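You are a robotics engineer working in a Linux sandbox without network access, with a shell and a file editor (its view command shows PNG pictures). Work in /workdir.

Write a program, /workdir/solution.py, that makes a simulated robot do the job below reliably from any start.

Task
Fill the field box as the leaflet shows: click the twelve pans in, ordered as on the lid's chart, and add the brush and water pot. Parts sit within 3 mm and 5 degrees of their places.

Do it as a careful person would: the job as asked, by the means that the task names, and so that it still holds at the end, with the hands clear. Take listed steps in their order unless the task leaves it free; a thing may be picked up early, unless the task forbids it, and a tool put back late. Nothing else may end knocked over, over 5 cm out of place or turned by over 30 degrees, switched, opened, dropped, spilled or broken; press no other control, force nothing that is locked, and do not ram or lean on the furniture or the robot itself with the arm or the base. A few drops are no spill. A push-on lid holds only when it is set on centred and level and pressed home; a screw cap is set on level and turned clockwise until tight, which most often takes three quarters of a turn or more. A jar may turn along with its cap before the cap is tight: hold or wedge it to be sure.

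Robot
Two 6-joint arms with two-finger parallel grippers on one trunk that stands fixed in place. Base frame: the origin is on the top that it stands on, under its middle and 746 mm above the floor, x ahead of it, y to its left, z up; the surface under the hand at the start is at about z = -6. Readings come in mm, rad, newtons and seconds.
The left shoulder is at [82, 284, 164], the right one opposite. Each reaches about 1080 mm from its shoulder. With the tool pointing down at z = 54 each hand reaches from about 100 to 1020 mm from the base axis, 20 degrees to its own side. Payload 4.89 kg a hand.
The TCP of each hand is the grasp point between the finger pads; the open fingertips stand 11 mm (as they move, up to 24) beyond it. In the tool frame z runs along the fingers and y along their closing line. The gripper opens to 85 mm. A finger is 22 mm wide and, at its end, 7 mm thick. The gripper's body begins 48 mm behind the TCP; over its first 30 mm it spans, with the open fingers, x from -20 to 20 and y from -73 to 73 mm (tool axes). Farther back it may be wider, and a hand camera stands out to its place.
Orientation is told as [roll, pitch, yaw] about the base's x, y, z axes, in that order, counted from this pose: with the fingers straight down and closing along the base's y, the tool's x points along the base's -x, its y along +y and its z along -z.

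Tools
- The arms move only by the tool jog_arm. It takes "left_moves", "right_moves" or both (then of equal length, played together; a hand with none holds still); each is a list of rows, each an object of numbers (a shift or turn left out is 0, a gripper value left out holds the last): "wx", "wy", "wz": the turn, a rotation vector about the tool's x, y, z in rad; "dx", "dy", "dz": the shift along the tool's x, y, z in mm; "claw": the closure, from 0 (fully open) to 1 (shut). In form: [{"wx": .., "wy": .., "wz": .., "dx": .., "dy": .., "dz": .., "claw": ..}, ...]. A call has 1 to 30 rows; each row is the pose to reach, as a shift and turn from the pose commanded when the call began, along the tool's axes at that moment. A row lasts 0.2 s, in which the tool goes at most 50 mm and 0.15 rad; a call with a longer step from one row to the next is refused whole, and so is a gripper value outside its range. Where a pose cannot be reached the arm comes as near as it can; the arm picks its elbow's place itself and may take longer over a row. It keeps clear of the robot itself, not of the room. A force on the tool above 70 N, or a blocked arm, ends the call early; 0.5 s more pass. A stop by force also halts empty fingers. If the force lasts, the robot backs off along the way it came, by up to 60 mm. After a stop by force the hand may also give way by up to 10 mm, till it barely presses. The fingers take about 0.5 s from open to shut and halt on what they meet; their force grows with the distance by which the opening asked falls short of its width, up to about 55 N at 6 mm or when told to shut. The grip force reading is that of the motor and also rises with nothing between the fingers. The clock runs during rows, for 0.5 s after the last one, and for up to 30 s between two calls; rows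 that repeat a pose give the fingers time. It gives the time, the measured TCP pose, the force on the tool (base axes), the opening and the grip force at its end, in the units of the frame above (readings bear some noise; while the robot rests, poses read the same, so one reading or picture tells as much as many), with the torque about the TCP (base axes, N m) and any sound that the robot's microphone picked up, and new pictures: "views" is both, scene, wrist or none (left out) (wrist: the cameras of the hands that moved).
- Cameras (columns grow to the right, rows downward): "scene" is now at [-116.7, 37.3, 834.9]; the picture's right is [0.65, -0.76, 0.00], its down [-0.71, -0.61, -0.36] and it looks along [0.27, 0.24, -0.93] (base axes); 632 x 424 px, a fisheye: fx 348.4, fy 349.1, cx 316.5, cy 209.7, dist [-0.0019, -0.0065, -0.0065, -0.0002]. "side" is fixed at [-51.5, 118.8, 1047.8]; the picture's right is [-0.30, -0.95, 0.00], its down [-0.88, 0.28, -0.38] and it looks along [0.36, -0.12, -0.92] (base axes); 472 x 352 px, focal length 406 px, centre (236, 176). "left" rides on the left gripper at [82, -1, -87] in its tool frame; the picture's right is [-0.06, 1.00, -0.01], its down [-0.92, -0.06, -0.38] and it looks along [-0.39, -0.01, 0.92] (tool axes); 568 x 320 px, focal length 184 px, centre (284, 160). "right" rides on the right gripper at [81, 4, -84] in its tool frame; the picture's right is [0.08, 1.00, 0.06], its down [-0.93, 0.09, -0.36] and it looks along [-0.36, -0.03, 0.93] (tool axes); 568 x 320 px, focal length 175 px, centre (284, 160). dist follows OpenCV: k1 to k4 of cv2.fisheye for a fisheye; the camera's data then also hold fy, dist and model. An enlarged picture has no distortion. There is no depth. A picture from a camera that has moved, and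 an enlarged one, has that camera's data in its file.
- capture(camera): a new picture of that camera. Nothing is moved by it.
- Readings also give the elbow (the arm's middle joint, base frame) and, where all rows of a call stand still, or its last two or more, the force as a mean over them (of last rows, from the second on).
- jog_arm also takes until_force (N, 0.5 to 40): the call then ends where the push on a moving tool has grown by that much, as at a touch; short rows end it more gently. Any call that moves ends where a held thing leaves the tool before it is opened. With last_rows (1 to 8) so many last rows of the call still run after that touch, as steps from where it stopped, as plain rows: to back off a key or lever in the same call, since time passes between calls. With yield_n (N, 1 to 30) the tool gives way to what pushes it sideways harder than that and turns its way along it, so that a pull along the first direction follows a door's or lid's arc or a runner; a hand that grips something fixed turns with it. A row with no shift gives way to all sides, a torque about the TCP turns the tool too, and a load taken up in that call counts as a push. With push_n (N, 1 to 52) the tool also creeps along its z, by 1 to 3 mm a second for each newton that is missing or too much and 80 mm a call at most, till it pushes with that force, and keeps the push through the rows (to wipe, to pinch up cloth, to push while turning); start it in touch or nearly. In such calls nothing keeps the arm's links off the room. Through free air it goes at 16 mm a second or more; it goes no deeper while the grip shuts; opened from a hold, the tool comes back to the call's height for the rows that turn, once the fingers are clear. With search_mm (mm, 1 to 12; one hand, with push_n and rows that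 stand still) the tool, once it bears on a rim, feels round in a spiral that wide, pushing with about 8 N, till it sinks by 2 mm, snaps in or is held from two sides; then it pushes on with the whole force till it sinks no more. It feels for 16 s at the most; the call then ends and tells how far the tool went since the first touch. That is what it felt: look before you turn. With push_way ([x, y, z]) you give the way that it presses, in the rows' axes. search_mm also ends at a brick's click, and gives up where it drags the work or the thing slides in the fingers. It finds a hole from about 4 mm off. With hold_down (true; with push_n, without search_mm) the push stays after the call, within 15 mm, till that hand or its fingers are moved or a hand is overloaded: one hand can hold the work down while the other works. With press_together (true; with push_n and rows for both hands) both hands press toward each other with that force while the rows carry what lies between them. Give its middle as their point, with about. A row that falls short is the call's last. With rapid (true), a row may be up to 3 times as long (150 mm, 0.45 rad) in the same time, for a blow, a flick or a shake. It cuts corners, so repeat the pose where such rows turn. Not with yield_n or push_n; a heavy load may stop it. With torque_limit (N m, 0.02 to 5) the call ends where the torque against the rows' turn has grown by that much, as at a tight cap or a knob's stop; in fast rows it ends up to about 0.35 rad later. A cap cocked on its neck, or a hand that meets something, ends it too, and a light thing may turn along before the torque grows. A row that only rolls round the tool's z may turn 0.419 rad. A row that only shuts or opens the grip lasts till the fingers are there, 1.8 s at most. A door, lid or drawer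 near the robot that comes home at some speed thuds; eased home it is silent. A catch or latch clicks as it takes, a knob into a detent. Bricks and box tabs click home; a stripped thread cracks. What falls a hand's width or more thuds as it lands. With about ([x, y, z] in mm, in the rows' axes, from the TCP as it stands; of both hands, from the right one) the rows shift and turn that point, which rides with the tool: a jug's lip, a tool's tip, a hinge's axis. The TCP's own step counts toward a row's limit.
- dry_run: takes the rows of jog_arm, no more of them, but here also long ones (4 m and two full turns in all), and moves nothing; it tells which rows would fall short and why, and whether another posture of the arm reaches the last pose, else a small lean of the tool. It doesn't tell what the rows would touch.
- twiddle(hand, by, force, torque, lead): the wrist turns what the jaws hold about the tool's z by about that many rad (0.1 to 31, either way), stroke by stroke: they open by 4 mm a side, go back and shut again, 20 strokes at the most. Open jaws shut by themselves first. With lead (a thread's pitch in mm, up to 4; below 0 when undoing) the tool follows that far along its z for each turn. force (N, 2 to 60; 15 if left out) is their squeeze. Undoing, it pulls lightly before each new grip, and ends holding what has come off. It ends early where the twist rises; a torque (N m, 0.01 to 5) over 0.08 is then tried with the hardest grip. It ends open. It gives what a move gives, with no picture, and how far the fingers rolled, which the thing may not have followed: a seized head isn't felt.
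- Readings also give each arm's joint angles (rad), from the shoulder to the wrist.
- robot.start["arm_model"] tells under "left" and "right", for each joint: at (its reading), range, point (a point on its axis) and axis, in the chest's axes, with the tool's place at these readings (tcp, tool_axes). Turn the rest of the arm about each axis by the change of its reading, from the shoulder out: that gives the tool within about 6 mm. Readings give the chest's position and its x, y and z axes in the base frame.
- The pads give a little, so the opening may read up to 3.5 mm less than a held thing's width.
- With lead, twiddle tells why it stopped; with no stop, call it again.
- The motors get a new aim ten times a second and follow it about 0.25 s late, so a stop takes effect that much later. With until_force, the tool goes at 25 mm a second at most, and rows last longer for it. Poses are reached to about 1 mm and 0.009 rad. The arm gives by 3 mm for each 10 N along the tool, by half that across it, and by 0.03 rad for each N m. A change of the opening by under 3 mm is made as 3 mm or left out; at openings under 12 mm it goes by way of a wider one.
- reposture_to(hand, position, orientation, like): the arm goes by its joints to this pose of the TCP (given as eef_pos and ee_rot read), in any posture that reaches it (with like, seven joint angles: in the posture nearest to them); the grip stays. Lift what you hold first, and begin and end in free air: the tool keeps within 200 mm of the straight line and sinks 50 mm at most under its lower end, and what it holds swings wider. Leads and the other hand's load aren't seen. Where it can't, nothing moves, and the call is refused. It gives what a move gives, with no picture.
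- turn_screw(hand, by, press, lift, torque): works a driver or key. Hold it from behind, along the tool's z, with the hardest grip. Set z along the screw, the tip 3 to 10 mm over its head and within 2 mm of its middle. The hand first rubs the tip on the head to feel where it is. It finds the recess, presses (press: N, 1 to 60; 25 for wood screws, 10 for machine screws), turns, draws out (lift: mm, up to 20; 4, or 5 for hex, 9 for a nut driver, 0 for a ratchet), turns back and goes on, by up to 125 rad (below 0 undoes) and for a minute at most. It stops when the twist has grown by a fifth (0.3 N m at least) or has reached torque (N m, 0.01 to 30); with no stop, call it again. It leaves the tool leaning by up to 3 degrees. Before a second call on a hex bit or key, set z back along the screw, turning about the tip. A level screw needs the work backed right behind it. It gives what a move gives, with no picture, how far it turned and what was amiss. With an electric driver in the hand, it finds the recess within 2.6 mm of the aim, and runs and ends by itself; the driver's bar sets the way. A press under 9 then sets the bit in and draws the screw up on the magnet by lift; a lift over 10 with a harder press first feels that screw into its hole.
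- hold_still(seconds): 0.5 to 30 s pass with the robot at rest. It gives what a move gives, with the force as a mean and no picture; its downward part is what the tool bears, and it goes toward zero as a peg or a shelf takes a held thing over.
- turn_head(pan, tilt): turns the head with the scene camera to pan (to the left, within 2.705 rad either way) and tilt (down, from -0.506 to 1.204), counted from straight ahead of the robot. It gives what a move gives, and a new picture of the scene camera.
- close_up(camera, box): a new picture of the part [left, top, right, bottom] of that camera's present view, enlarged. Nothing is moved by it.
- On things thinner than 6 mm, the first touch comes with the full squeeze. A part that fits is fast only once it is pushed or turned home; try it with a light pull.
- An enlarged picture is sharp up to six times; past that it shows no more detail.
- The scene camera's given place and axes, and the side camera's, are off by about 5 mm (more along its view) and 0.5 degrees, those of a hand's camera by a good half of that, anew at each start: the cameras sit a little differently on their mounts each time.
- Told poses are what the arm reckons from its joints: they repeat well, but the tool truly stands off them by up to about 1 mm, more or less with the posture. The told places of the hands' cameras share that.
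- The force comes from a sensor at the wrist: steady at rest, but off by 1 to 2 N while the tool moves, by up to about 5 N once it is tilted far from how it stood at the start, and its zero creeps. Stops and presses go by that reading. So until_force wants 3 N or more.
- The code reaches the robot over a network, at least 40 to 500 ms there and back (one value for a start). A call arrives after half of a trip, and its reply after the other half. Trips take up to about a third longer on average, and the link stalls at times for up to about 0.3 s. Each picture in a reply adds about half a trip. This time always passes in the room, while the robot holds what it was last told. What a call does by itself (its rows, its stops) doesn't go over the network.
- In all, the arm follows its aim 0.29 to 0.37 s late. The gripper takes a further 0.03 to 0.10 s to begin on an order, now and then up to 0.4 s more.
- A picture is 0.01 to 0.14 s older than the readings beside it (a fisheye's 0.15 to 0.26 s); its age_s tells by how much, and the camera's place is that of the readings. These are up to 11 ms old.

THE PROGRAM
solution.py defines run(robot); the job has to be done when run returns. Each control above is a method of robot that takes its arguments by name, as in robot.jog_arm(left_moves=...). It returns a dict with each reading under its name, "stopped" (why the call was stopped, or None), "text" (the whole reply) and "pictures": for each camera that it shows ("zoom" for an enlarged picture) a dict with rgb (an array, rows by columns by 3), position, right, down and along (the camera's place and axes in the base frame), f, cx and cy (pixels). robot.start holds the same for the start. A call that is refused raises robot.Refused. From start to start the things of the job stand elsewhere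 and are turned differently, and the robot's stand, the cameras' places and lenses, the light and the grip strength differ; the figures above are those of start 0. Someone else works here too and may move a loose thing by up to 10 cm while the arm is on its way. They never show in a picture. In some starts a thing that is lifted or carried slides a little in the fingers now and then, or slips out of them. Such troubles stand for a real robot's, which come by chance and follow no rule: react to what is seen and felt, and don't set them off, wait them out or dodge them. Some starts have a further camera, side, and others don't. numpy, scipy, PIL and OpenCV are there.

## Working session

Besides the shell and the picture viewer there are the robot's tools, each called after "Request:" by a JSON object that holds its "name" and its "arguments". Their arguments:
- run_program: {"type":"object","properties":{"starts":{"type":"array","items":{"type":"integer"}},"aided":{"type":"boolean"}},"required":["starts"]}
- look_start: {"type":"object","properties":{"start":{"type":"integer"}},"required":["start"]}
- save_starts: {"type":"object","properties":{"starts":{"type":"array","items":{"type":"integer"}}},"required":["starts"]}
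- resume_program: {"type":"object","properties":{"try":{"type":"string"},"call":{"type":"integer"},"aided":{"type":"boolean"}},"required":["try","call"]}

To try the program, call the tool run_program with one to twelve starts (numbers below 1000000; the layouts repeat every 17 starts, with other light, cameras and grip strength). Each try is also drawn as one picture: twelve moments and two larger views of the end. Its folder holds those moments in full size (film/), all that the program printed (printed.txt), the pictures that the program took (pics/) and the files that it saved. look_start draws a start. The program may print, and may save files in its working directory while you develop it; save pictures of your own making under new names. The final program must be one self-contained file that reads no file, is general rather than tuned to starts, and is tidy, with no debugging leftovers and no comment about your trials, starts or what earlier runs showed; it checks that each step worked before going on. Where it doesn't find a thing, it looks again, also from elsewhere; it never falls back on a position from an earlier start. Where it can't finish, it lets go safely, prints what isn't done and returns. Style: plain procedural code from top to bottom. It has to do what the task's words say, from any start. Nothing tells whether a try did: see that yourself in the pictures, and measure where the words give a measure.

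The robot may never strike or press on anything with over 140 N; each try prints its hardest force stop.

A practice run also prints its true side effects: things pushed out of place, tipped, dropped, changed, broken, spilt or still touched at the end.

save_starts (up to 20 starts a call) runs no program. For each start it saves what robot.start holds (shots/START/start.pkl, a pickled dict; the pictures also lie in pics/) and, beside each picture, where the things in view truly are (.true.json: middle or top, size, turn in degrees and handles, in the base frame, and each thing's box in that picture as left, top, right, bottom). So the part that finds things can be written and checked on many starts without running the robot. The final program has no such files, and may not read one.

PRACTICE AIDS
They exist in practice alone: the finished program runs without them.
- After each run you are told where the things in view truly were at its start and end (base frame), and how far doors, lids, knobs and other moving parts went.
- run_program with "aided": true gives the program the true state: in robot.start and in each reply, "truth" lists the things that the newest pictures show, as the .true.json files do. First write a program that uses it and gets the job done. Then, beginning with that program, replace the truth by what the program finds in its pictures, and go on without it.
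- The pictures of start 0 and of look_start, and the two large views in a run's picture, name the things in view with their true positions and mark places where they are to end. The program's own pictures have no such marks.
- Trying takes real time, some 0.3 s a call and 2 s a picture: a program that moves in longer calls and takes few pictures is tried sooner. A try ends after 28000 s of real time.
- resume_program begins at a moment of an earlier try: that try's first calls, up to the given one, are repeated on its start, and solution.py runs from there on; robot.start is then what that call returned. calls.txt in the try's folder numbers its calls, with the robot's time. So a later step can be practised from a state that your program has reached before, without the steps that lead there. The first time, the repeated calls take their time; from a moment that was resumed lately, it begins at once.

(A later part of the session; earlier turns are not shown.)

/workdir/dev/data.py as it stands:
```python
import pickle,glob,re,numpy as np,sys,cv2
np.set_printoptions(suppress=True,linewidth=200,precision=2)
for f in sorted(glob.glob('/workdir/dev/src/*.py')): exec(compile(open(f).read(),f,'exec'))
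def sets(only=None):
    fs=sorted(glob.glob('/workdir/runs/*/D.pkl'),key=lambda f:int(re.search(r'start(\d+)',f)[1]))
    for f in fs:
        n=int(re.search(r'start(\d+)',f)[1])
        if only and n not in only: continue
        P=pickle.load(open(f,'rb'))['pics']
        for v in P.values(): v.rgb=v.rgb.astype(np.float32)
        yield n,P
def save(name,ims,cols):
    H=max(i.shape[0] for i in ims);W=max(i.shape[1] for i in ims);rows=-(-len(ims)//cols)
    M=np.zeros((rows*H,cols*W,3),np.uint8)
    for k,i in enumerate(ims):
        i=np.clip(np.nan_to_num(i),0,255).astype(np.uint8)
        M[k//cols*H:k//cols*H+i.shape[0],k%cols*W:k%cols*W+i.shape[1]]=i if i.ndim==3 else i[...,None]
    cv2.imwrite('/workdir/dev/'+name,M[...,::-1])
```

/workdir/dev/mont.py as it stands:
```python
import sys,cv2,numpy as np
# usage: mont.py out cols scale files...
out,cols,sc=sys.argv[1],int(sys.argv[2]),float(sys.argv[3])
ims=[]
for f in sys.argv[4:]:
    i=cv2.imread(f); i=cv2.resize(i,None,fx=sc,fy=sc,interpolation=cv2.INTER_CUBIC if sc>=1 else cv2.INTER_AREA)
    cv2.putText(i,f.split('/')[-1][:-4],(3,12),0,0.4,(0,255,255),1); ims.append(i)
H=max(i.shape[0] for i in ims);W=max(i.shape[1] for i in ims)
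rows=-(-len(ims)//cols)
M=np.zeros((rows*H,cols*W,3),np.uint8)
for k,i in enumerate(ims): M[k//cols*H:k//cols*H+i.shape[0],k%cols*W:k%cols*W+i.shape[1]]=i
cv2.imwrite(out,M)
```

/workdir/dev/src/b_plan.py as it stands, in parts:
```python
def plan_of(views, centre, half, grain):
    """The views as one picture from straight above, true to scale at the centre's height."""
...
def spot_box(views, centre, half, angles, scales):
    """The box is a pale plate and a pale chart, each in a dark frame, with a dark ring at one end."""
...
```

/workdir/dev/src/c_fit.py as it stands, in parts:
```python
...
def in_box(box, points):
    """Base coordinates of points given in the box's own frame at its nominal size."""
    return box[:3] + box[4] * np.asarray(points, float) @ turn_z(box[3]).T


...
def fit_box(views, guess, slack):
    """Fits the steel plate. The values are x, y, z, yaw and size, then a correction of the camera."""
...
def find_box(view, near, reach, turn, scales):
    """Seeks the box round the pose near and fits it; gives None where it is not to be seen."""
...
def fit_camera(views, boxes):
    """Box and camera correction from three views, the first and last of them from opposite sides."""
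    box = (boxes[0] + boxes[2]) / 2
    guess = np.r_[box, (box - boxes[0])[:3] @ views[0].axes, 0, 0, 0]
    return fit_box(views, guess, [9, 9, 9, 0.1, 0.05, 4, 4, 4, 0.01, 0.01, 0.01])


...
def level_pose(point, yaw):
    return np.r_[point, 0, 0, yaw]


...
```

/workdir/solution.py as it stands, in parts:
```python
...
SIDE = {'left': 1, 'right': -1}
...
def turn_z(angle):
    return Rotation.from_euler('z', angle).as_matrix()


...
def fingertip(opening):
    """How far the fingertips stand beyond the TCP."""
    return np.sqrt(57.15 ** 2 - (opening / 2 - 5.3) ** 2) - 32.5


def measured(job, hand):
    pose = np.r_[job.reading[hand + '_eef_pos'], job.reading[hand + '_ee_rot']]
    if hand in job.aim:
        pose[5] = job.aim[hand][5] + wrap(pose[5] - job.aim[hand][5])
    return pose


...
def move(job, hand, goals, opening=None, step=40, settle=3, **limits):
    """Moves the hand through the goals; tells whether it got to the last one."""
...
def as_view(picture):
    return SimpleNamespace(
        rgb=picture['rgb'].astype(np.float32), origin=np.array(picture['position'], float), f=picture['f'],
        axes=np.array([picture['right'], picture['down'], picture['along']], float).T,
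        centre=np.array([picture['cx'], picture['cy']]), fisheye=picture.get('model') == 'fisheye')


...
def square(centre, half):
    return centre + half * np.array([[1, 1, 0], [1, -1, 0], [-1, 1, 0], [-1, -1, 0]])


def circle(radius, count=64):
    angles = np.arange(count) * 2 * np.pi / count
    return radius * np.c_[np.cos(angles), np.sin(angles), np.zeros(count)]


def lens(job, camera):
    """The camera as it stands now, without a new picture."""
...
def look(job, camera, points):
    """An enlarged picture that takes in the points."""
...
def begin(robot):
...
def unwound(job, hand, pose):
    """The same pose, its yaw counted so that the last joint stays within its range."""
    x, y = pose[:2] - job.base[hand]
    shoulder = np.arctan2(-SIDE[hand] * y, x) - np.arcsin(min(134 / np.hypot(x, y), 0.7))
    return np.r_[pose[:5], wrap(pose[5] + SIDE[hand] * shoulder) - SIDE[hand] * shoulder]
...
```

View /workdir/start0/pics/000_scene.png

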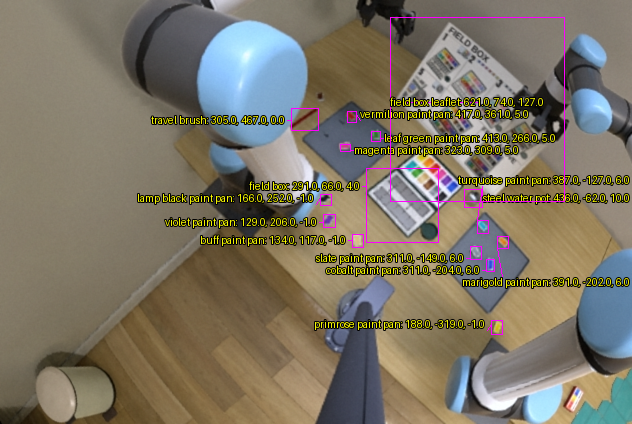

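```bash
cd /workdir && ls; ls runs | head -40; ls shots | tr '\n' ' '; cat dev/summ.py dev/summ2.py; cat dev/e1.py; cat dev/t3.py dev/t4.py; python3 -c "
import json
print(json.dumps(json.load(open('/workdir/shots/0/pics/000_scene.true.json')))[:3000])"
```

```text
dev
pics
runs
shots
solution.py
start0
002_start0
004_start0
005_start0
006_start0
007_start0
007_start17
007_start34
008_start0
009_start1
010_start10
010_start11
010_start12
010_start13
010_start2
010_start3
010_start4
010_start5
010_start6
010_start7
010_start8
010_start9
0 1 10 1000 11 12 13 14 15 16 17 18 19 2 20 20001 21 22 23 24 25 3 300002 34 35 36 37 4 5 51 52 6 68 7 8 9 999999 import pickle,json,glob,numpy as np
for s in range(17):
    d=pickle.load(open(f'shots/{s}/start.pkl','rb'))
    th={}
    for f in glob.glob(f'shots/{s}/pics/*.true.json'):
        for t in json.load(open(f))['things']: th[t['name']]=t
    print('==',s,list(d['pictures']),d['left_eef_pos'],d['right_eef_pos'],d['head pan, tilt'],d['pictures']['scene']['position'],[ (p['f'],p['rgb'].shape[:2]) for p in d['pictures'].values()], d['chest position'])
    for n,t in sorted(th.items(),key=lambda a:'pan' in a[0]):
        print('   ',n,t['centre'],t['size'],t['yaw'],t['tilt'],t['foot_top_z'],{k:v for k,v in t.items() if k not in('name','centre','size','yaw','tilt','foot_top_z','box')})
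import pickle,json,glob,numpy as np,sys
for s in sys.argv[1:]:
    d=pickle.load(open(f'shots/{s}/start.pkl','rb'))
    th={}
    for f in glob.glob(f'shots/{s}/pics/*.true.json'):
        for t in json.load(open(f))['things']: th[t['name']]=t
    print('==',s,int(s)%17,list(d['pictures']),d['left_eef_pos'],d['right_eef_pos'],th['field box']['size'])
    print('   ',' '.join(f"{n.split()[0][:4] if 'pan' in n else n.split()[-1]}{[int(v) for v in t['centre']]}/{int(t['yaw'])}/{t['tilt']}".replace(' ','') for n,t in sorted(th.items(),key=lambda a:('pan' in a[0],a[0])) if 'yaw' in t))
def run(robot):
    init(robot); h='left'
    T={t['name'].split()[-1]:t for t in robot.start['truth']}
    go(robot,'right',[420,-430,280],quiet=True)
    go(robot,h,[330,250,200],w=0,quiet=True)
    b=np.array([295,89,-2,np.radians(-100),0.94]); pics=[]
    for dy,z in((180,70),(90,220),(0,70)):
        R=down(b[3]+np.radians(dy)); p=b[:3]-R[:,0]*50; p[2]=z
        go(robot,h,p,R,settle=3,quiet=True); pics.append(zoom(robot,h,b[:3],100))
    b,d=fitbox(pics,b,[0,1,2,3,4],True)
    W=lambda P: b[:3]+b[4]*rz(b[3])@np.array(P,float)
    def touch(X,Y):
        go(robot,h,W([X,Y,0])+[0,0,50],quiet=True); S['r']=r=None or S['r']
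        go(robot,h,W([X,Y,0])+[0,0,16],step=1.2,settle=0,until_force=3.5,quiet=True)
        z=pose(h)[0][2]-tip(0)-b[2]; print('TOUCH',X,Y,round(z/b[4],2))
        go(robot,h,W([X,Y,0])+[0,0,50],quiet=True); return z
    dz=touch(-12,0)
    b[2]+=dz; d[:3]+=pics[0]['A'].T@[0,0,dz]; S['fix'][h]=d; print(d,b)
    for X,Y in((-48,0),(24,0),(0,30),(116,0)): touch(X,Y)
    pickle.dump(b,open('b.pkl','wb'))
    for dy,P,z in((0,(-10,0),45),(0,(40,0),45),(0,(100,0),45),(90,(24,10),45),(90,(24,82),45),(90,(116,40),60),(90,(116,82),60)):
        R=down(b[3]+np.radians(dy))
        go(robot,h,W([*P,0])+[0,0,z],R,w=85,settle=3,quiet=True); zoom(robot,h,W([116 if P[0]>110 else 24,0,5]),45 if P[0]>110 else 25)
    go(robot,h,[330,100,200],down(0),quiet=True)
    P=np.array(T['brush']['centre']); yaw=np.radians(T['brush']['yaw']-180)
    go(robot,h,[P[0]+20,P[1],120],down(yaw),w=40,settle=3,quiet=True); zoom(robot,h,P,90)
    go(robot,h,[P[0],P[1]-40,90],down(yaw-1.57),w=40,settle=3,quiet=True); zoom(robot,h,P,90)
    go(robot,h,[300,450,250],down(0),quiet=True)
    r=robot.turn_head(pan=0,tilt=1.05); q=r['pictures']['scene']; print({k:v for k,v in q.items() if k!='rgb'})
    for box in([200,60,380,180],[260,110,365,180],[220,110,325,180],[100,150,260,257]):
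        q=robot.close_up(camera='scene',box=box)['pictures']['zoom']; print({k:v for k,v in q.items() if k!='rgb'})
from data import *
import time,warnings; warnings.simplefilter('ignore')
NAMES=dict(zip([(r,c) for r in(1,-1) for c in range(6)],'primrose,marigold,vermilion,magenta,violet,cobalt,turquoise,leaf green,buff,sepia,slate,lamp black'.split(',')))
N=[NAMES[q]+' paint pan' for q in SEATS]
CAL=pickle.load(open('cal.pkl','rb')); out=[]
for n,P in sets(range(2,14)):
    b=CAL.get((n,'left'),CAL.get((n,'right')))[:5]; s=b[4]; z=b[2]-4.5*s
    V=[v for k,v in P.items() if k[0]=='s']; T=V[-1].truth
    p=spot_box(V,b[:3],(220,220),[b[3]],[s])[0]; V=[corrected(v,np.r_[(b[:3]-p)@v.axes,0,0,0]) for v in V]
    jobs=[('scene',V,chart_colours(V,b),np.array([300,0,z+13]),(320,620))]
    for h,ks in(('left',('brush0','brush1','h200_400')),('right',('pot0','h200_-400'))):
        if (n,h) in CAL:
            v=CAL[n,h]; ch=chart_colours([corrected(P[h+'box1'],v[5:])],v)
            for k in ks:
                w=corrected(P[k],v[5:]); jobs.append((k,[w],ch,on_level(w,np.array([284,160.]),z+13),(170,170)))
    for k,W,(sw,wh),c,half in jobs:
        for pose,share in find_pans(W,c,half,s):
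            d,nm=min((np.linalg.norm(pose[:2]-t['centre'][:2]),k) for k,t in T.items() if 'paint pan' in k)
            if d<14 and share>.8: out.append((n,k,N.index(nm),*pan_colour(best_view(W,pose[:3]),pose,s),sw,wh))
pickle.dump(out,open('col.pkl','wb'))
from data import *
O=pickle.load(open('col.pkl','rb'))
for lee in(1.15,1.3):
  for w in((1,1,1),(1,1.5,.8)):
    m=[]
    for n,k,i,c,rim,sw,wh in O:
        for white in([np.median(wh,0)] if k=='scene' else [np.median(wh,0)*(rim/np.median(wh,0)).max()]):
            g=np.linalg.norm((np.geomspace(1/lee,lee,9)[:,None,None]*c/white-(sw/wh-.08)/.92)*w,axis=2).min(0)
            m.append((round(np.delete(g,i).min()-g[i],2).item(),round(g[i],2).item(),n,k[:3],i))
    print(lee,w,sorted(m)[:5],max(x[1] for x in m))
{"time_s": 0.0, "things": [{"name": "field box", "centre": [291.0, 66.0, 4.0], "size": [213.0, 118.0, 19.0], "yaw": -100.0, "tilt": 0, "foot_top_z": [-6.0, 13.0], "box": [366, 168, 438, 242]}, {"name": "travel brush", "centre": [305.0, 467.0, 0.0], "size": [143.0, 11.0, 11.0], "yaw": 172.0, "tilt": 0, "foot_top_z": [-6.0, 5.0], "box": [291, 108, 318, 130]}, {"name": "steel water pot", "centre": [436.0, -62.0, 10.0], "size": [39.0, 39.0, 32.0], "yaw": -48.0, "tilt": 0, "foot_top_z": [-6.0, 26.0], "box": [464, 189, 482, 207]}, {"name": "primrose paint pan", "centre": [188.0, -319.0, -1.0], "size": [18.0, 28.0, 10.0], "yaw": -76.0, "tilt": 0, "foot_top_z": [-6.0, 4.0], "box": [491, 320, 502, 334]}, {"name": "marigold paint pan", "centre": [391.0, -202.0, 6.0], "size": [18.0, 28.0, 10.0], "yaw": 177.0, "tilt": 0, "foot_top_z": [1.0, 10.0], "box": [497, 236, 508, 248]}, {"name": "vermilion paint pan", "centre": [417.0, 361.0, 5.0], "size": [18.0, 28.0, 10.0], "yaw": 164.0, "tilt": 0, "foot_top_z": [0.0, 10.0], "box":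 [347, 111, 356, 122]}, {"name": "magenta paint pan", "centre": [323.0, 309.0, 5.0], "size": [18.0, 28.0, 10.0], "yaw": 50.0, "tilt": 0, "foot_top_z": [0.0, 10.0], "box": [340, 144, 350, 151]}, {"name": "violet paint pan", "centre": [129.0, 206.0, -1.0], "size": [18.0, 28.0, 10.0], "yaw": -83.0, "tilt": 0, "foot_top_z": [-6.0, 4.0], "box": [323, 214, 335, 227]}, {"name": "cobalt paint pan", "centre": [311.0, -204.0, 6.0], "size": [18.0, 28.0, 10.0], "yaw": 119.0, "tilt": 0, "foot_top_z": [1.0, 10.0], "box": [486, 259, 494, 271]}, {"name": "turquoise paint pan", "centre": [387.0, -127.0, 6.0], "size": [18.0, 28.0, 10.0], "yaw": 169.0, "tilt": 0, "foot_top_z": [1.0, 10.0], "box": [477, 220, 488, 233]}, {"name": "leaf green paint pan", "centre": [413.0, 266.0, 5.0], "size": [18.0, 28.0, 10.0], "yaw": -41.0, "tilt": 0, "foot_top_z": [0.0, 10.0], "box": [371, 131, 380, 141]}, {"name": "buff paint pan", "centre": [134.0, 117.0, -1.0], "size": [18.0, 28.0, 10.0], "yaw": -39.0, "tilt": 0, "foot_top_z": [-6.0, 4.0], "box": [352, 234, 363, 247]}, {"name": "sepia paint pan", "centre": [418.0, 480.0, -1.0], "size": [18.0, 28.0, 10.0], "yaw": 144.0, "tilt": 0, "foot_top_z": [-6.0, 4.0]}, {"name": "slate paint pan", "centre": [311.0, -149.0, 6.0], "size": [18.0, 28.0, 10.0], "yaw": -16.0, "tilt": 0, "foot_top_z": [1.0, 10.0], "box": [470, 246, 481, 259]}, {"name": "lamp black paint pan", "centre": [166.0, 252.0, -1.0], "size": [18.0, 28.0, 10.0], "yaw": 76.0, "tilt": 0, "foot_top_z": [-6.0, 4.0], "box": [320, 194, 331, 205]}, {"name": "field box leaflet", "centre": [621.0, 74.0, 127.0], "size": [420.0, 193.0, 265.0], "yaw": -102.0, "tilt": 0, "foot_top_z": [-6.0, 260.0], "box": [390, 17, 564, 201]}]}
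```

```bash
cd /workdir && cat > dev/summ3.py <<'E'
import pickle,json,glob,numpy as np,sys
for s in sorted(map(int,[f.split('/')[-1] for f in glob.glob('shots/*')])):
    if s>16 and len(sys.argv)<2: continue
    d=pickle.load(open(f'shots/{s}/start.pkl','rb'))
    th={}
    for f in glob.glob(f'shots/{s}/pics/*.true.json'):
        for t in json.load(open(f))['things']: th[t['name']]=t
    P=np.array([t['centre'] for n,t in th.items() if 'paint pan' in n])
    D=np.linalg.norm(P[:,None,:2]-P[None,:,:2],axis=2)+1e3*np.eye(len(P))
    print(s,'L',np.round(d['left_eef_pos']).astype(int),'R',np.round(d['right_eef_pos']).astype(int),' '.join(f"{n.split()[-1]}{[int(v) for v in t['centre'][:2]]}/{int(t['yaw'])}".replace(' ','')+(str([int(v) for v in t['size']]).replace(' ','') if n.split()[-1] not in('box','brush','pot','leaflet') else '') for n,t in sorted(th.items()) if 'yaw' in t and 'paint pan' not in n),'pans',len(P),P[:,:2].min(0),P[:,:2].max(0),'gap',int(D.min()),'tilt',max(t['tilt'] for t in th.values() if 'tilt' in t))
E
python3 dev/summ3.py; python3 -c "
import pickle
d=pickle.load(open('/workdir/shots/0/start.pkl','rb'));print(d['arm_model']['left']);print([k for k in d])"
```

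```text
0 L [495 356 293] R [558 -62 240] box[291,66]/-100 leaflet[621,74]/-102 pot[436,-62]/-48 brush[305,467]/172 pans 12 [ 129. -319.] [418. 480.] gap 55 tilt 0
1 L [561  -3 337] R [ 405 -482  252] box[317,-16]/-84 leaflet[615,15]/-88 pot[328,-352]/167 brush[368,254]/29 pans 12 [ 104. -310.] [468. 364.] gap 50 tilt 124
2 L [539 157 242] R [ 524 -327  235] box[299,-109]/-90 leaflet[623,-77]/-85 pot[71,-109]/-59 brush[331,266]/145 pans 12 [ 124. -433.] [471. 308.] gap 43 tilt 15
3 L [464 459 320] R [474  21 313] box[220,65]/-97 leaflet[552,34]/-101 pot[147,-198]/-97 brush[156,273]/-23 pans 12 [  45. -180.] [431. 470.] gap 40 tilt 0
4 L [386 -38 321] R [ 491 -514  243] box[289,-83]/-77 leaflet[600,-58]/-84 pot[162,-149]/163 brush[217,316]/-148 pans 12 [  94. -363.] [462. 248.] gap 44 tilt 6
5 L [422 491 292] R [470  66 239] box[247,109]/-86 leaflet[575,125]/-81 pot[322,-317]/-136 brush[155,326]/-3 pans 12 [  76. -168.] [446. 516.] gap 60 tilt 7
6 L [522 208 267] R [ 523 -202  252] box[307,14]/-92 leaflet[624,67]/-83 pot[530,-242]/-130 brush[263,369]/68 pans 12 [ 116. -408.] [461. 252.] gap 47 tilt 7
7 L [561 369 293] R [ 543 -142  301] box[302,-45]/-74 leaflet[621,-14]/-85 pot[551,-313]/-158 brush[277,311]/172 pans 12 [  88. -328.] [490. 224.] gap 59 tilt 0
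8 L [558  63 306] R [ 529 -472  290] box[333,42]/-95 leaflet[657,6]/-93 pot[349,-285]/-123 brush[194,259]/14 pans 12 [ 142. -233.] [468. 475.] gap 47 tilt 94
9 L [527 192 255] R [ 623 -382  235] box[286,-93]/-92 leaflet[608,-65]/-93 pot[62,-62]/83 brush[376,295]/-37 pans 12 [ 131. -363.] [551. 332.] gap 44 tilt 0
10 L [558  61 284] R [ 478 -293  323] box[309,-81]/-93 leaflet[642,-111]/-97 pot[473,-326]/110 brush[337,345]/-4 pans 12 [ 122. -391.] [461. 337.] gap 43 tilt 0
11 L [472 -49 231] R [ 461 -605  293] box[296,-84]/-88 leaflet[594,-100]/-93 pot[42,-159]/-167 brush[280,295]/178 pans 12 [ 171. -501.] [457. 213.] gap 47 tilt 0
12 L [521 207 233] R [ 530 -305  239] box[252,-36]/-82 leaflet[593,-23]/-87 pot[277,-453]/-7 brush[334,266]/71 pans 12 [  59. -280.] [426. 382.] gap 50 tilt 3
13 L [546 128 258] R [ 573 -304  258] box[243,-18]/-91 leaflet[567,-31]/-93 pot[212,-320]/-75 brush[289,414]/65 pans 12 [ 113. -286.] [482. 296.] gap 47 tilt 6
14 L [554 -93 259] R [ 397 -579  275] box[298,-99]/-90 leaflet[625,-70]/-85 pot[55,-163]/-177 brush[180,263]/147 pans 12 [ 148. -411.] [478. 322.] gap 42 tilt 0
15 L [502 327 290] R [ 536 -164  248] box[294,56]/-92 leaflet[617,85]/-95 pot[441,-137]/-40 brush[335,457]/-35 pans 12 [ 137. -301.] [484. 393.] gap 40 tilt 0
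16 L [556  75 314] R [ 550 -419  251] box[294,-60]/-84 leaflet[622,-3]/-87 pot[354,-345]/64 brush[248,137]/-162 pans 12 [ 119. -293.] [504. 399.] gap 38 tilt 3
{'at': [-0.16301, -0.16633, 0.0, 1.86087, 1.69524, 1.57027, -0.16336], 'range': [[-2.96706, 2.96706], [-1.65806, 1.95477], [0.0, 0.0], [0.03491, 2.86234], [-1.15192, 4.76475], [-2.96706, 2.96706], [-3.05433, 3.05433]], 'point': [[60.0, 420.0, 0.0], [82.4, 283.8, 0.0], [82.4, 283.8, 0.0], [-8.3, 401.7, 419.2], [375.6, 464.8, 370.8], [396.2, 339.5, 370.8], [494.9, 355.7, 270.9]], 'axis': [[0.0, 0.0, -1.0], [-0.1623, 0.9867, 0.0], [0.0, 0.0, 0.0], [-0.1623, 0.9867, 0.0], [0.1623, -0.9867, 0.0], [0.9867, 0.1623, 0.0006], [-0.0007, 0.0004, 1.0]], 'slides': [False, False, False, False, False, False, False], 'tcp': [495.0, 355.6, 128.8], 'tool_axes': [[-1.0, 0.0003, -0.0007], [0.0003, 1.0, -0.0004], [0.0007, -0.0004, -1.0]]}
['stopped', 'text', 'time', 'left_eef_pos', 'left_ee_rot', 'left_wrist_force', 'left_ft_torque', 'left_width', 'left_grasp_force', 'left_joint angles', 'left_elbow', 'right_eef_pos', 'right_ee_rot', 'right_wrist_force', 'right_ft_torque', 'right_width', 'right_grasp_force', 'right_joint angles', 'right_elbow', 'chest position', 'chest axes', 'head pan, tilt', 'pictures', 'arm_model']
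```

```bash
cd /workdir/dev && cat > t.py <<'E'
from data import *
ims=[]
for n,P in sets([3,5,8]):
    V=[v for k,v in P.items() if k[0]=='s']; z=V[-1].truth['field box']['foot_top_z'][0]
    p=plan_of(V,np.array([330,0,z]),(380,720),1.3)
    ims.append(p.rgb.transpose(1,0,2)[::-1,::-1])
save('a.png',ims,1)
E
python3 t.py
```

```text
(no output)
```

View /workdir/dev/a.png

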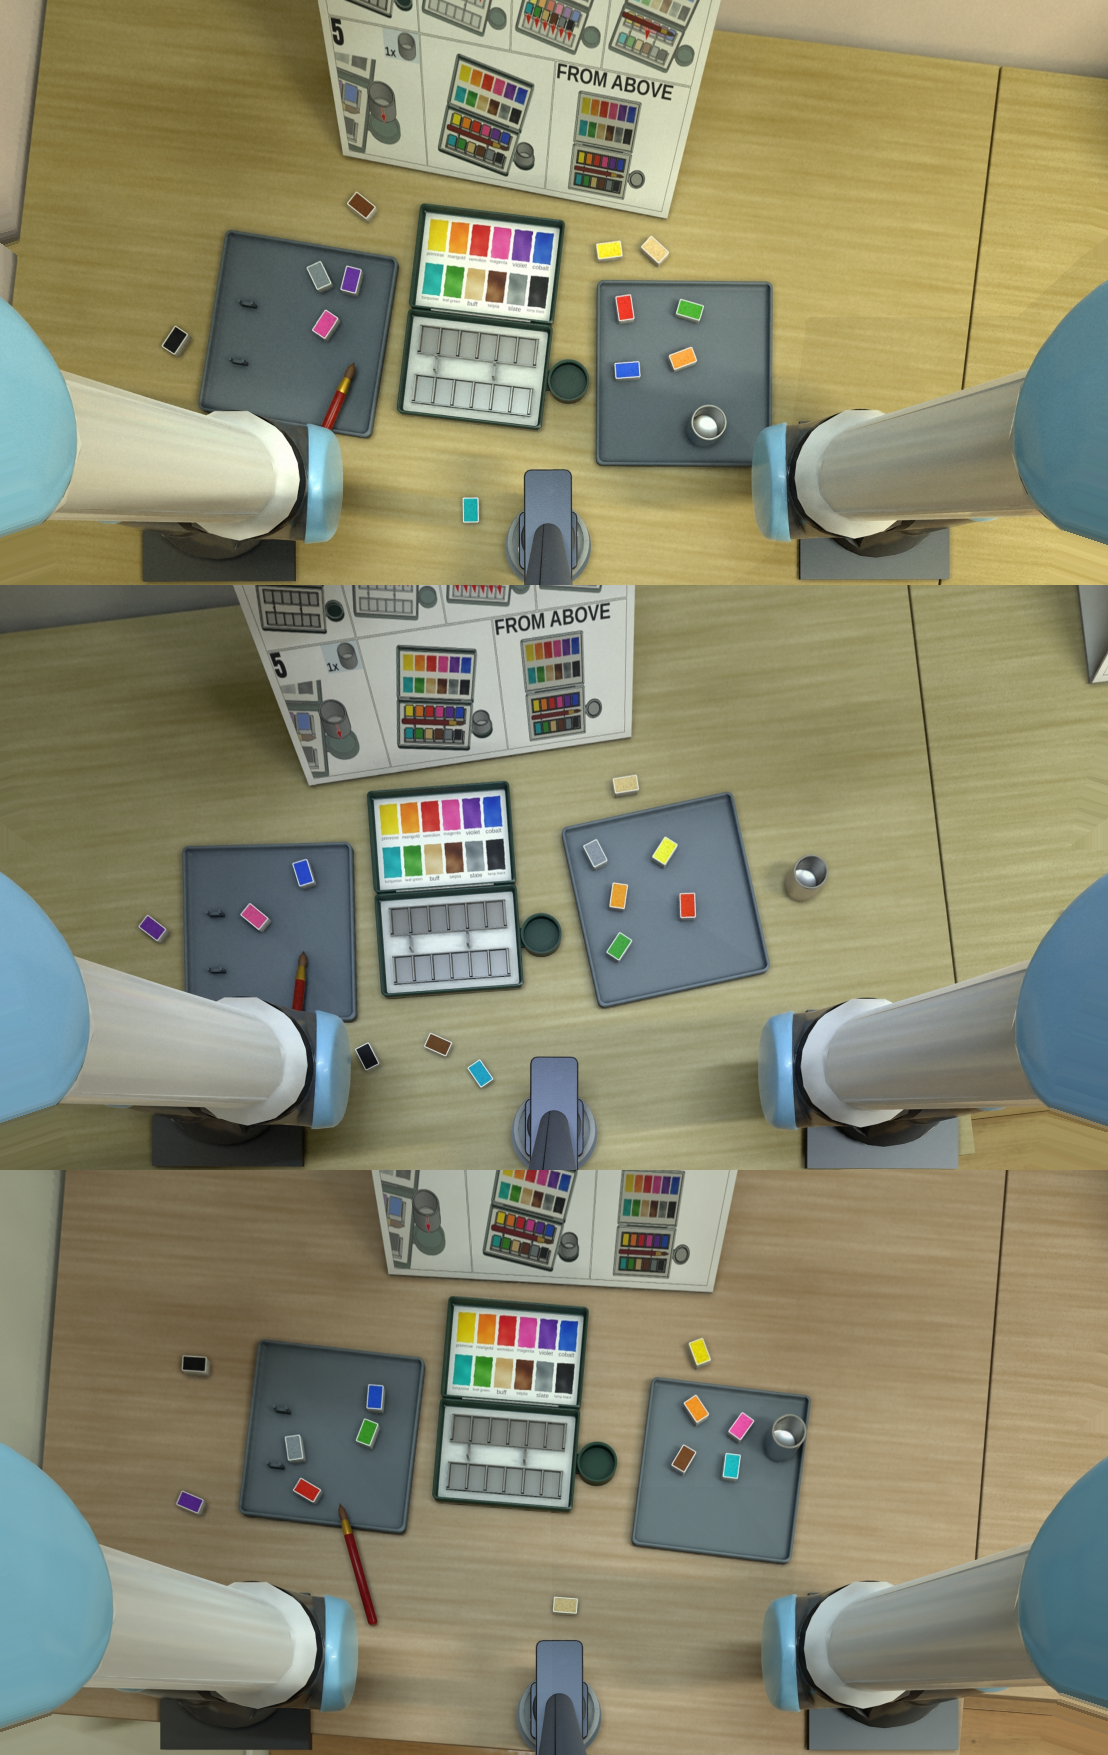

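```bash
cd /workdir/dev && cat > e3.py <<'E'

def run(robot):
    job=begin(robot); T={}
    class Spy:
        def __getattr__(s,n):
            def f(**k):
                r=getattr(robot,n)(**k)
                for t in r.get('truth',[]): T[t['name'].split()[-1]]=t
                if r.get('heard'): print('  HEARD',repr(r['heard']))
                return r
            return f
    job.robot=Spy()
    def mv(h,*goals,**k):
        return move(job,h,[unwound(job,h,np.array(g,float)) for g in goals],**k)
    for h in SIDE: mv(h,np.r_[job.aim[h][:2],350,0,0,0],[470,SIDE[h]*285,450,0,0,0],opening=85)
    job.lens['scene']=as_view(job.robot.turn_head(pan=0,tilt=1.15)['pictures']['scene'])
    mv('right',[350,-250,300,0,0,0]); look(job,'scene',square(np.array([300,-250,380]),110))
    mv('right',[350,-250,300,0,0,-2.1],opening=30); look(job,'scene',square(np.array([350,-220,380]),110))
    mv('right',[470,-285,450,0,0,0])
    h='left'; t=T['box']; yaw=np.radians(t['yaw']); s=t['size'][0]/227; b=np.r_[np.array(t['centre'])+turn_z(yaw)@[-25,0,-5.5],yaw,s]
    mv(h,[330,200,300,0,0,0])
    for rep in range(2):
        V=[];B=[]
        for dy,z in((1.57,230),(0,100),(3.14,100)):
            mv(h,level_pose(b[:3]+[0,0,z],b[3]+dy)); V.append(look(job,h,b[:3]+circle(115 if rep or z<200 else 230)))
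            B.append(find_box(V[-1],b,110,30,[s])); print(B[-1]); b=B[-1] if B[-1] is not None else b
    v,hits=fit_camera([V[1],V[0],V[2]],[B[1],B[0],B[2]]); print(v.round(3),hits); b=v[:5]; job.fix[h]=v[5:]; s=b[4]
    def touch(X,Y):
        p=in_box(b,[X,Y,0]); mv(h,level_pose(p+[0,0,50],b[3]),opening=0)
        mv(h,level_pose(p+[0,0,16],b[3]),step=1.2,until_force=3.5); z=measured(job,h)[2]-fingertip(0)-b[2]
        print('TOUCH',X,Y,round(z/s,2),job.reading[h+'_wrist_force']); mv(h,level_pose(p+[0,0,50],b[3])); return z
    dz=touch(-12,0); b[2]+=dz; job.fix[h][:3]+=V[0].axes.T@[0,0,dz]
    touch(23.7,0); touch(114.7,0)
    for name,X,depth,w in(('brush',-12,3.5,11.4),('pot',114.7,-3,42)):
        for rep in range(2):
            t=T[name]; y=np.radians(t['yaw']) if name=='brush' else 0; c=np.array(t['centre'])+turn_z(y)@[X*s if name=='brush' else 0,0,0]
            g=level_pose(c+[0,0,fingertip(w*s)-depth],y+(np.pi if name=='brush' else 0))
            mv(h,job.aim[h]*[1,1,0,1,1,1]+[0,0,100,0,0,0],g+[0,0,70,0,0,0],opening=w+12); look(job,h,c+circle(130))
        print(name,t); mv(h,g,until_force=4,step=5); mv(h,job.aim[h],opening=0,settle=4); print('width',job.reading[h+'_width'])
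        mv(h,g+[0,0,60,0,0,0]); y=b[3]+(np.pi if name=='brush' else 0)
        low=fingertip(w*s)-depth+(5.5 if name=='brush' else 17)*s
        P=level_pose(in_box(b,[X,0,0])+[0,0,low],y)
        mv(h,P+[0,0,55,0,0,0]); look(job,h,P[:3]+[0,0,35]+circle(80 if name=='brush' else 35))
        mv(h,P+[0,0,20,0,0,0]); mv(h,P-[0,0,6,0,0,0],step=1.5,until_force=4)
        for i in range(9):
            f=job.reading[h+'_wrist_force']; print('  bottom',round(measured(job,h)[2]-P[2],1),f,job.reading[h+'_width'],job.reading['stopped'])
            if f[2]>25: break
            mv(h,job.aim[h]-[0,0,2,0,0,0],settle=1)
        look(job,h,P[:3]-[0,0,20]+circle(60))
        mv(h,measured(job,h)); mv(h,job.aim[h],opening=w*s+4,settle=3); print('open',job.reading[h+'_width'],job.reading[h+'_wrist_force'])
        mv(h,job.aim[h]+[0,0,50,0,0,0],step=10); mv(h,job.aim[h],opening=85); look(job,h,P[:3]-[0,0,20]+circle(90)); print(T[name],T['box'],b)
E
cat src/*.py e3.py > ../solution.py
```

```text
(no output)
```

Request:
{"name": "run_program", "arguments": {"starts": [0], "aided": true}}

```text
start 0: the program crashed; ended at 63 s after 23 calls; force stops 0; side effects: none; picture: runs/011_start0/film.png
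truly, at the start (base frame, mm): field box middle [291.0, 66.0, 4.0], turned -100.0 degrees; travel brush middle [305.0, 467.0, 0.0], turned 172.0 degrees; steel water pot middle [436.0, -62.0, 10.0], turned -48.0 degrees; primrose paint pan middle [188.0, -319.0, -1.0], turned -76.0 degrees; marigold paint pan middle [391.0, -202.0, 6.0], turned 177.0 degrees; vermilion paint pan middle [417.0, 361.0, 5.0], turned 164.0 degrees; magenta paint pan middle [323.0, 309.0, 5.0], turned 50.0 degrees; violet paint pan middle [129.0, 206.0, -1.0], turned -83.0 degrees; cobalt paint pan middle [311.0, -204.0, 6.0], turned 119.0 degrees; turquoise paint pan middle [387.0, -127.0, 6.0], turned 169.0 degrees; leaf green paint pan middle [413.0, 266.0, 5.0], turned -41.0 degrees; buff paint pan middle [134.0, 117.0, -1.0], turned -39.0 degrees; sepia paint pan middle [418.0, 480.0, -1.0], turned 144.0 degrees; slate paint pan middle [311.0, -149.0, 6.0], turned -16.0 degrees; lamp black paint pan middle [166.0, 252.0, -1.0], turned 76.0 degrees; field box leaflet middle [621.0, 74.0, 127.0], turned -102.0 degrees
truly, at the end (base frame, mm): field box middle [291.0, 66.0, 4.0], turned -100.0 degrees; travel brush middle [305.0, 467.0, 0.0], turned 172.0 degrees; steel water pot middle [436.0, -62.0, 10.0], turned -48.0 degrees; primrose paint pan middle [188.0, -319.0, -1.0], turned -76.0 degrees; marigold paint pan middle [391.0, -202.0, 6.0], turned 177.0 degrees; vermilion paint pan middle [417.0, 361.0, 5.0], turned 164.0 degrees; magenta paint pan middle [323.0, 309.0, 5.0], turned 50.0 degrees; violet paint pan middle [129.0, 206.0, -1.0], turned -83.0 degrees; cobalt paint pan middle [311.0, -204.0, 6.0], turned 119.0 degrees; turquoise paint pan middle [387.0, -127.0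, 6.0], turned 169.0 degrees; leaf green paint pan middle [413.0, 266.0, 5.0], turned -41.0 degrees; buff paint pan middle [134.0, 117.0, -1.0], turned -39.0 degrees; sepia paint pan middle [418.0, 480.0, -1.0], turned 144.0 degrees; slate paint pan middle [311.0, -149.0, 6.0], turned -16.0 degrees; lamp black paint pan middle [166.0, 252.0, -1.0], turned 76.0 degrees; field box lid middle [414.0, 69.0, -2.0], turned to 180.0 degrees (shut 0.0, open 180.0)
truly, parts that move: field box lid turns from 0 (shut) to 180 (open) degrees: 180 at the start, 180 to 180 on the way, 180 at the end
None
None
None
None
None
None
Traceback (most recent call last):
  File "solution.py", line 510, in run
    v,hits=fit_camera([V[1],V[0],V[2]],[B[1],B[0],B[2]]); print(v.round(3),hits); b=v[:5]; job.fix[h]=v[5:]; s=b[4]
           ~~~~~~~~~~^^^^^^^^^^^^^^^^^^^^^^^^^^^^^^^^^^^
  File "solution.py", line 393, in fit_camera
    box = (boxes[0] + boxes[2]) / 2
           ~~~~~~~~~^~~~~~~~~~
TypeError: unsupported operand type(s) for +: 'NoneType' and 'NoneType'
```

```bash
cd /workdir && ls runs/011_start0/pics/*.png; python3 dev/mont.py dev/a.png 2 1 $(ls runs/011_start0/pics/*zoom*.png | head -5)
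```

```text
runs/011_start0/pics/000_left.png
runs/011_start0/pics/000_right.png
runs/011_start0/pics/000_scene.png
runs/011_start0/pics/000_side.png
runs/011_start0/pics/004_scene.png
runs/011_start0/pics/006_zoom.png
runs/011_start0/pics/009_zoom.png
runs/011_start0/pics/015_zoom.png
runs/011_start0/pics/018_zoom.png
runs/011_start0/pics/022_zoom.png
runs/011_start0/pics/025_zoom.png
runs/011_start0/pics/028_zoom.png
runs/011_start0/pics/032_zoom.png
```

View /workdir/dev/a.png

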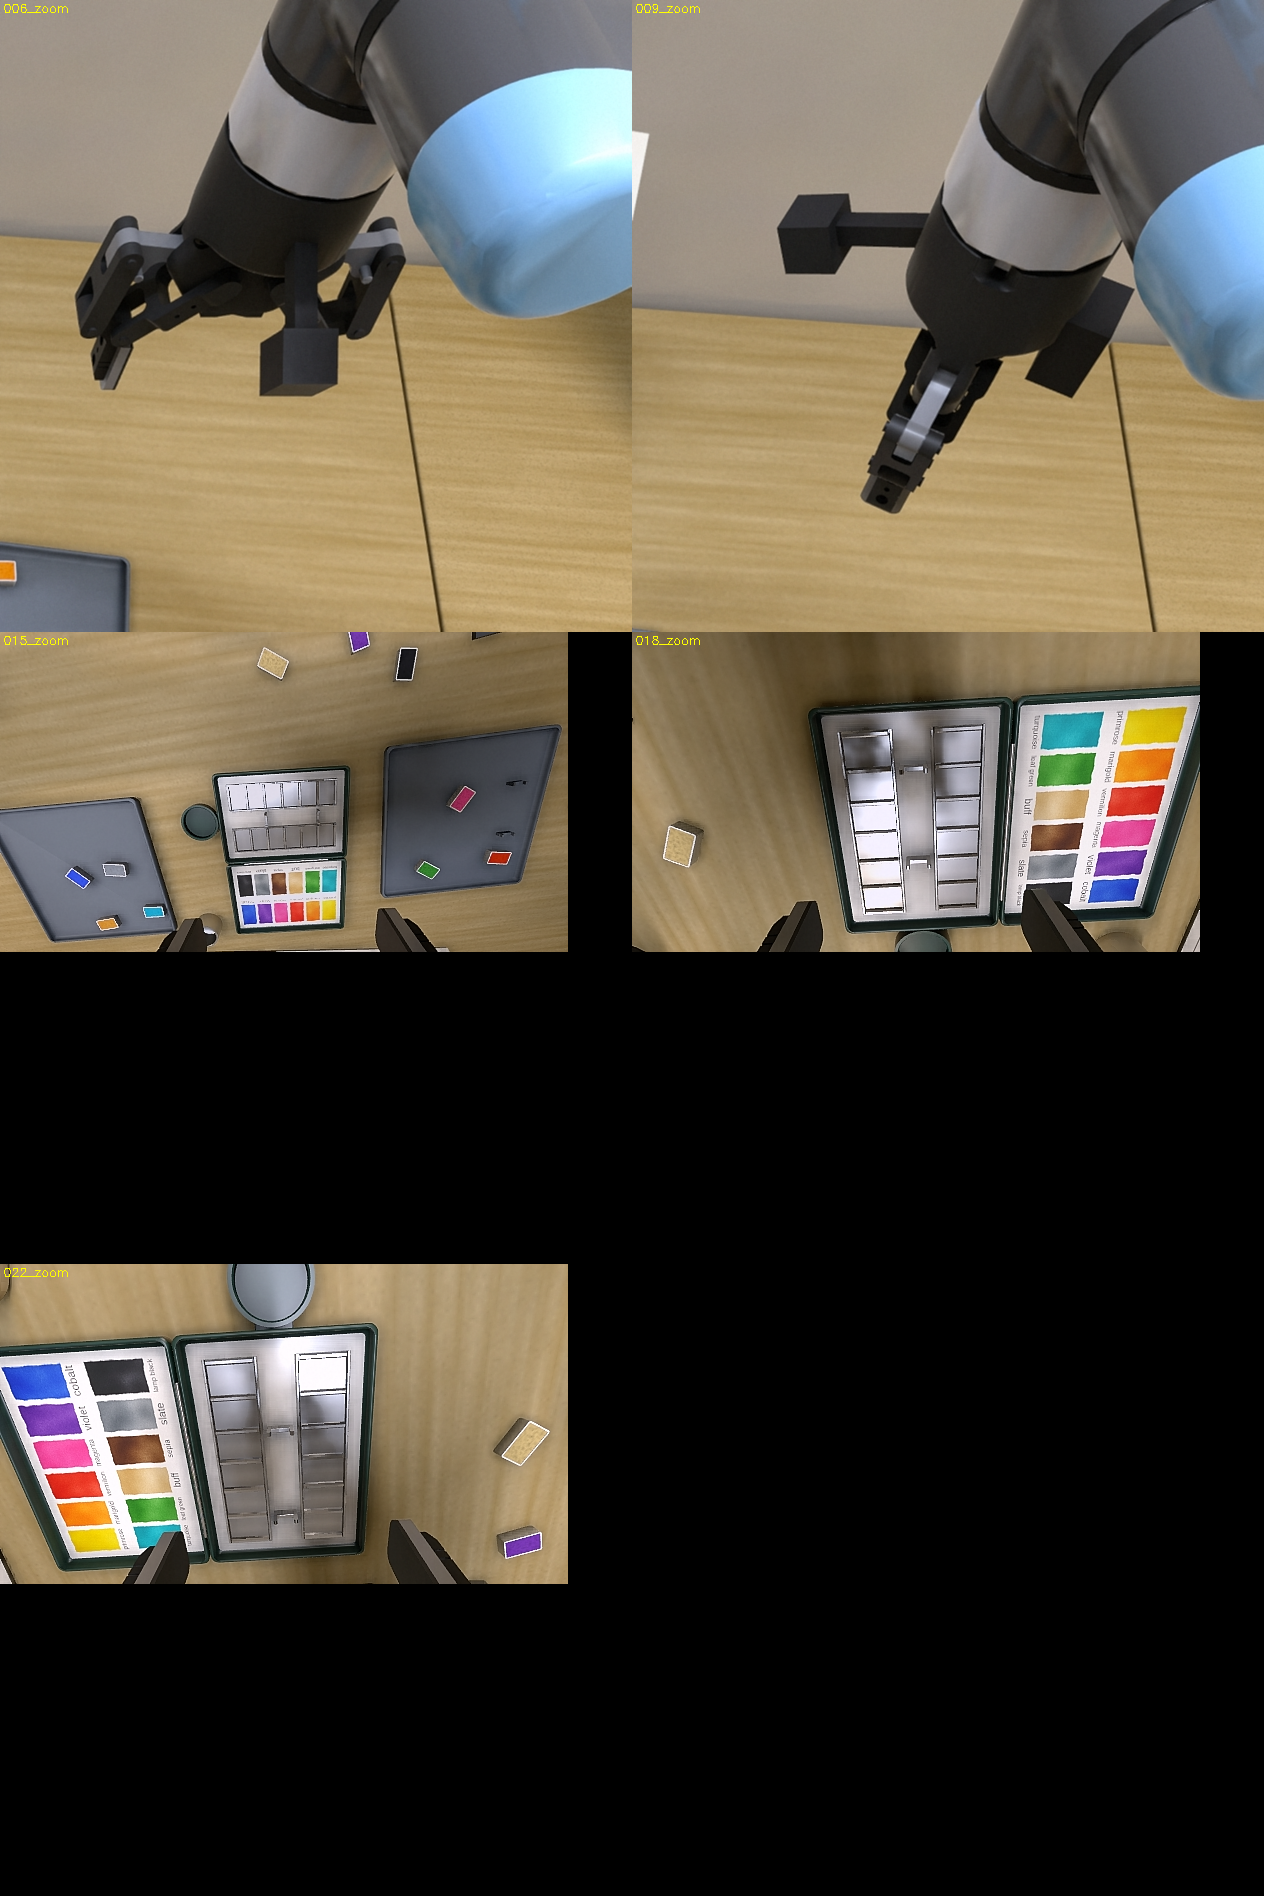

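```bash
cd /workdir/dev && cat >> data.py <<'E'
import json
def load(path):
    d=json.load(open(path.replace('.png','.json'))); d['rgb']=cv2.imread(path)[...,::-1]; return as_view(d)
E
cat ../runs/011_start0/pics/018_zoom.json; cat > t.py <<'E'
from data import *
yaw=np.radians(-100);s=213/227;b=np.r_[np.array([291,66,4])+turn_z(yaw)@[-25,0,-5.5],yaw,s]
for k in(15,18,22):
    v=load(f'../runs/011_start0/pics/0{k}_zoom.png')
    sp=spot_box([v],b[:3],(300,300),b[3]+np.radians(np.arange(-30,31,2)),[s]); print(sp)
    for sl in([9,9,0,.1,0],[9,9,0,.1,.1],[9,9,0,.1,.1,0,0,0,.01,.01,0]): print(fit_box([v],np.r_[sp[0],sp[1],sp[3]],sl))
E
python3 t.py
```

```text
{"position": [308.1, 172.2, 185.7], "right": [0.9731, -0.2301, 0.0134], "down": [-0.2176, -0.8977, 0.3832], "along": [-0.0762, -0.3757, -0.9236], "f": 296.4, "cx": 280.8, "cy": 189.7, "age_s": 0.03}(array([297.34,  86.62,  -1.5 ]), np.float64(-1.7453292519943295), np.float32(0.77503973), 0.9383259911894273)
(array([295.92,  87.83,  -1.5 ,  -1.75,   0.94,   0.  ,   0.  ,   0.  ,   0.  ,   0.  ,   0.  ]), np.int64(0))
(array([296.29,  87.56,  -1.5 ,  -1.75,   0.93,   0.  ,   0.  ,   0.  ,   0.  ,   0.  ,   0.  ]), np.int64(0))
(array([295.52,  87.  ,  -1.5 ,  -1.75,   0.93,   0.  ,   0.  ,   0.  ,   0.  ,  -0.  ,   0.  ]), np.int64(0))
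(array([293.34,  88.62,  -1.5 ]), np.float64(-1.7453292519943295), np.float32(0.75912964), 0.9383259911894273)
(array([293.42,  90.15,  -1.5 ,  -1.75,   0.94,   0.  ,   0.  ,   0.  ,   0.  ,   0.  ,   0.  ]), np.int64(0))
(array([293.83,  89.17,  -1.5 ,  -1.75,   0.93,   0.  ,   0.  ,   0.  ,   0.  ,   0.  ,   0.  ]), np.int64(40))
(array([294.17,  90.55,  -1.5 ,  -1.75,   0.93,   0.  ,   0.  ,   0.  ,   0.  ,   0.  ,   0.  ]), np.int64(40))
(array([297.34,  88.62,  -1.5 ]), np.float64(-1.7453292519943295), np.float32(0.6713123), 0.9383259911894273)
(array([297.01,  90.37,  -1.5 ,  -1.75,   0.94,   0.  ,   0.  ,   0.  ,   0.  ,   0.  ,   0.  ]), np.int64(0))
(array([297.44,  89.61,  -1.5 ,  -1.75,   0.93,   0.  ,   0.  ,   0.  ,   0.  ,   0.  ,   0.  ]), np.int64(40))
(array([297.4 ,  88.28,  -1.5 ,  -1.75,   0.93,   0.  ,   0.  ,   0.  ,   0.01,  -0.  ,   0.  ]), np.int64(40))
```

```bash
cd /workdir/dev && sed -i 's/circle(115 if rep or z<200 else 230)/circle(115)/; s/b,110,30,\[s\])/b,110,30,[s*.98,s*1.02])/; s/for rep in range(2):\n        V/XX/; s/; print(B\[-1\]);/;/' e3.py && cat src/*.py e3.py > ../solution.py
```

```text
(no output)
```

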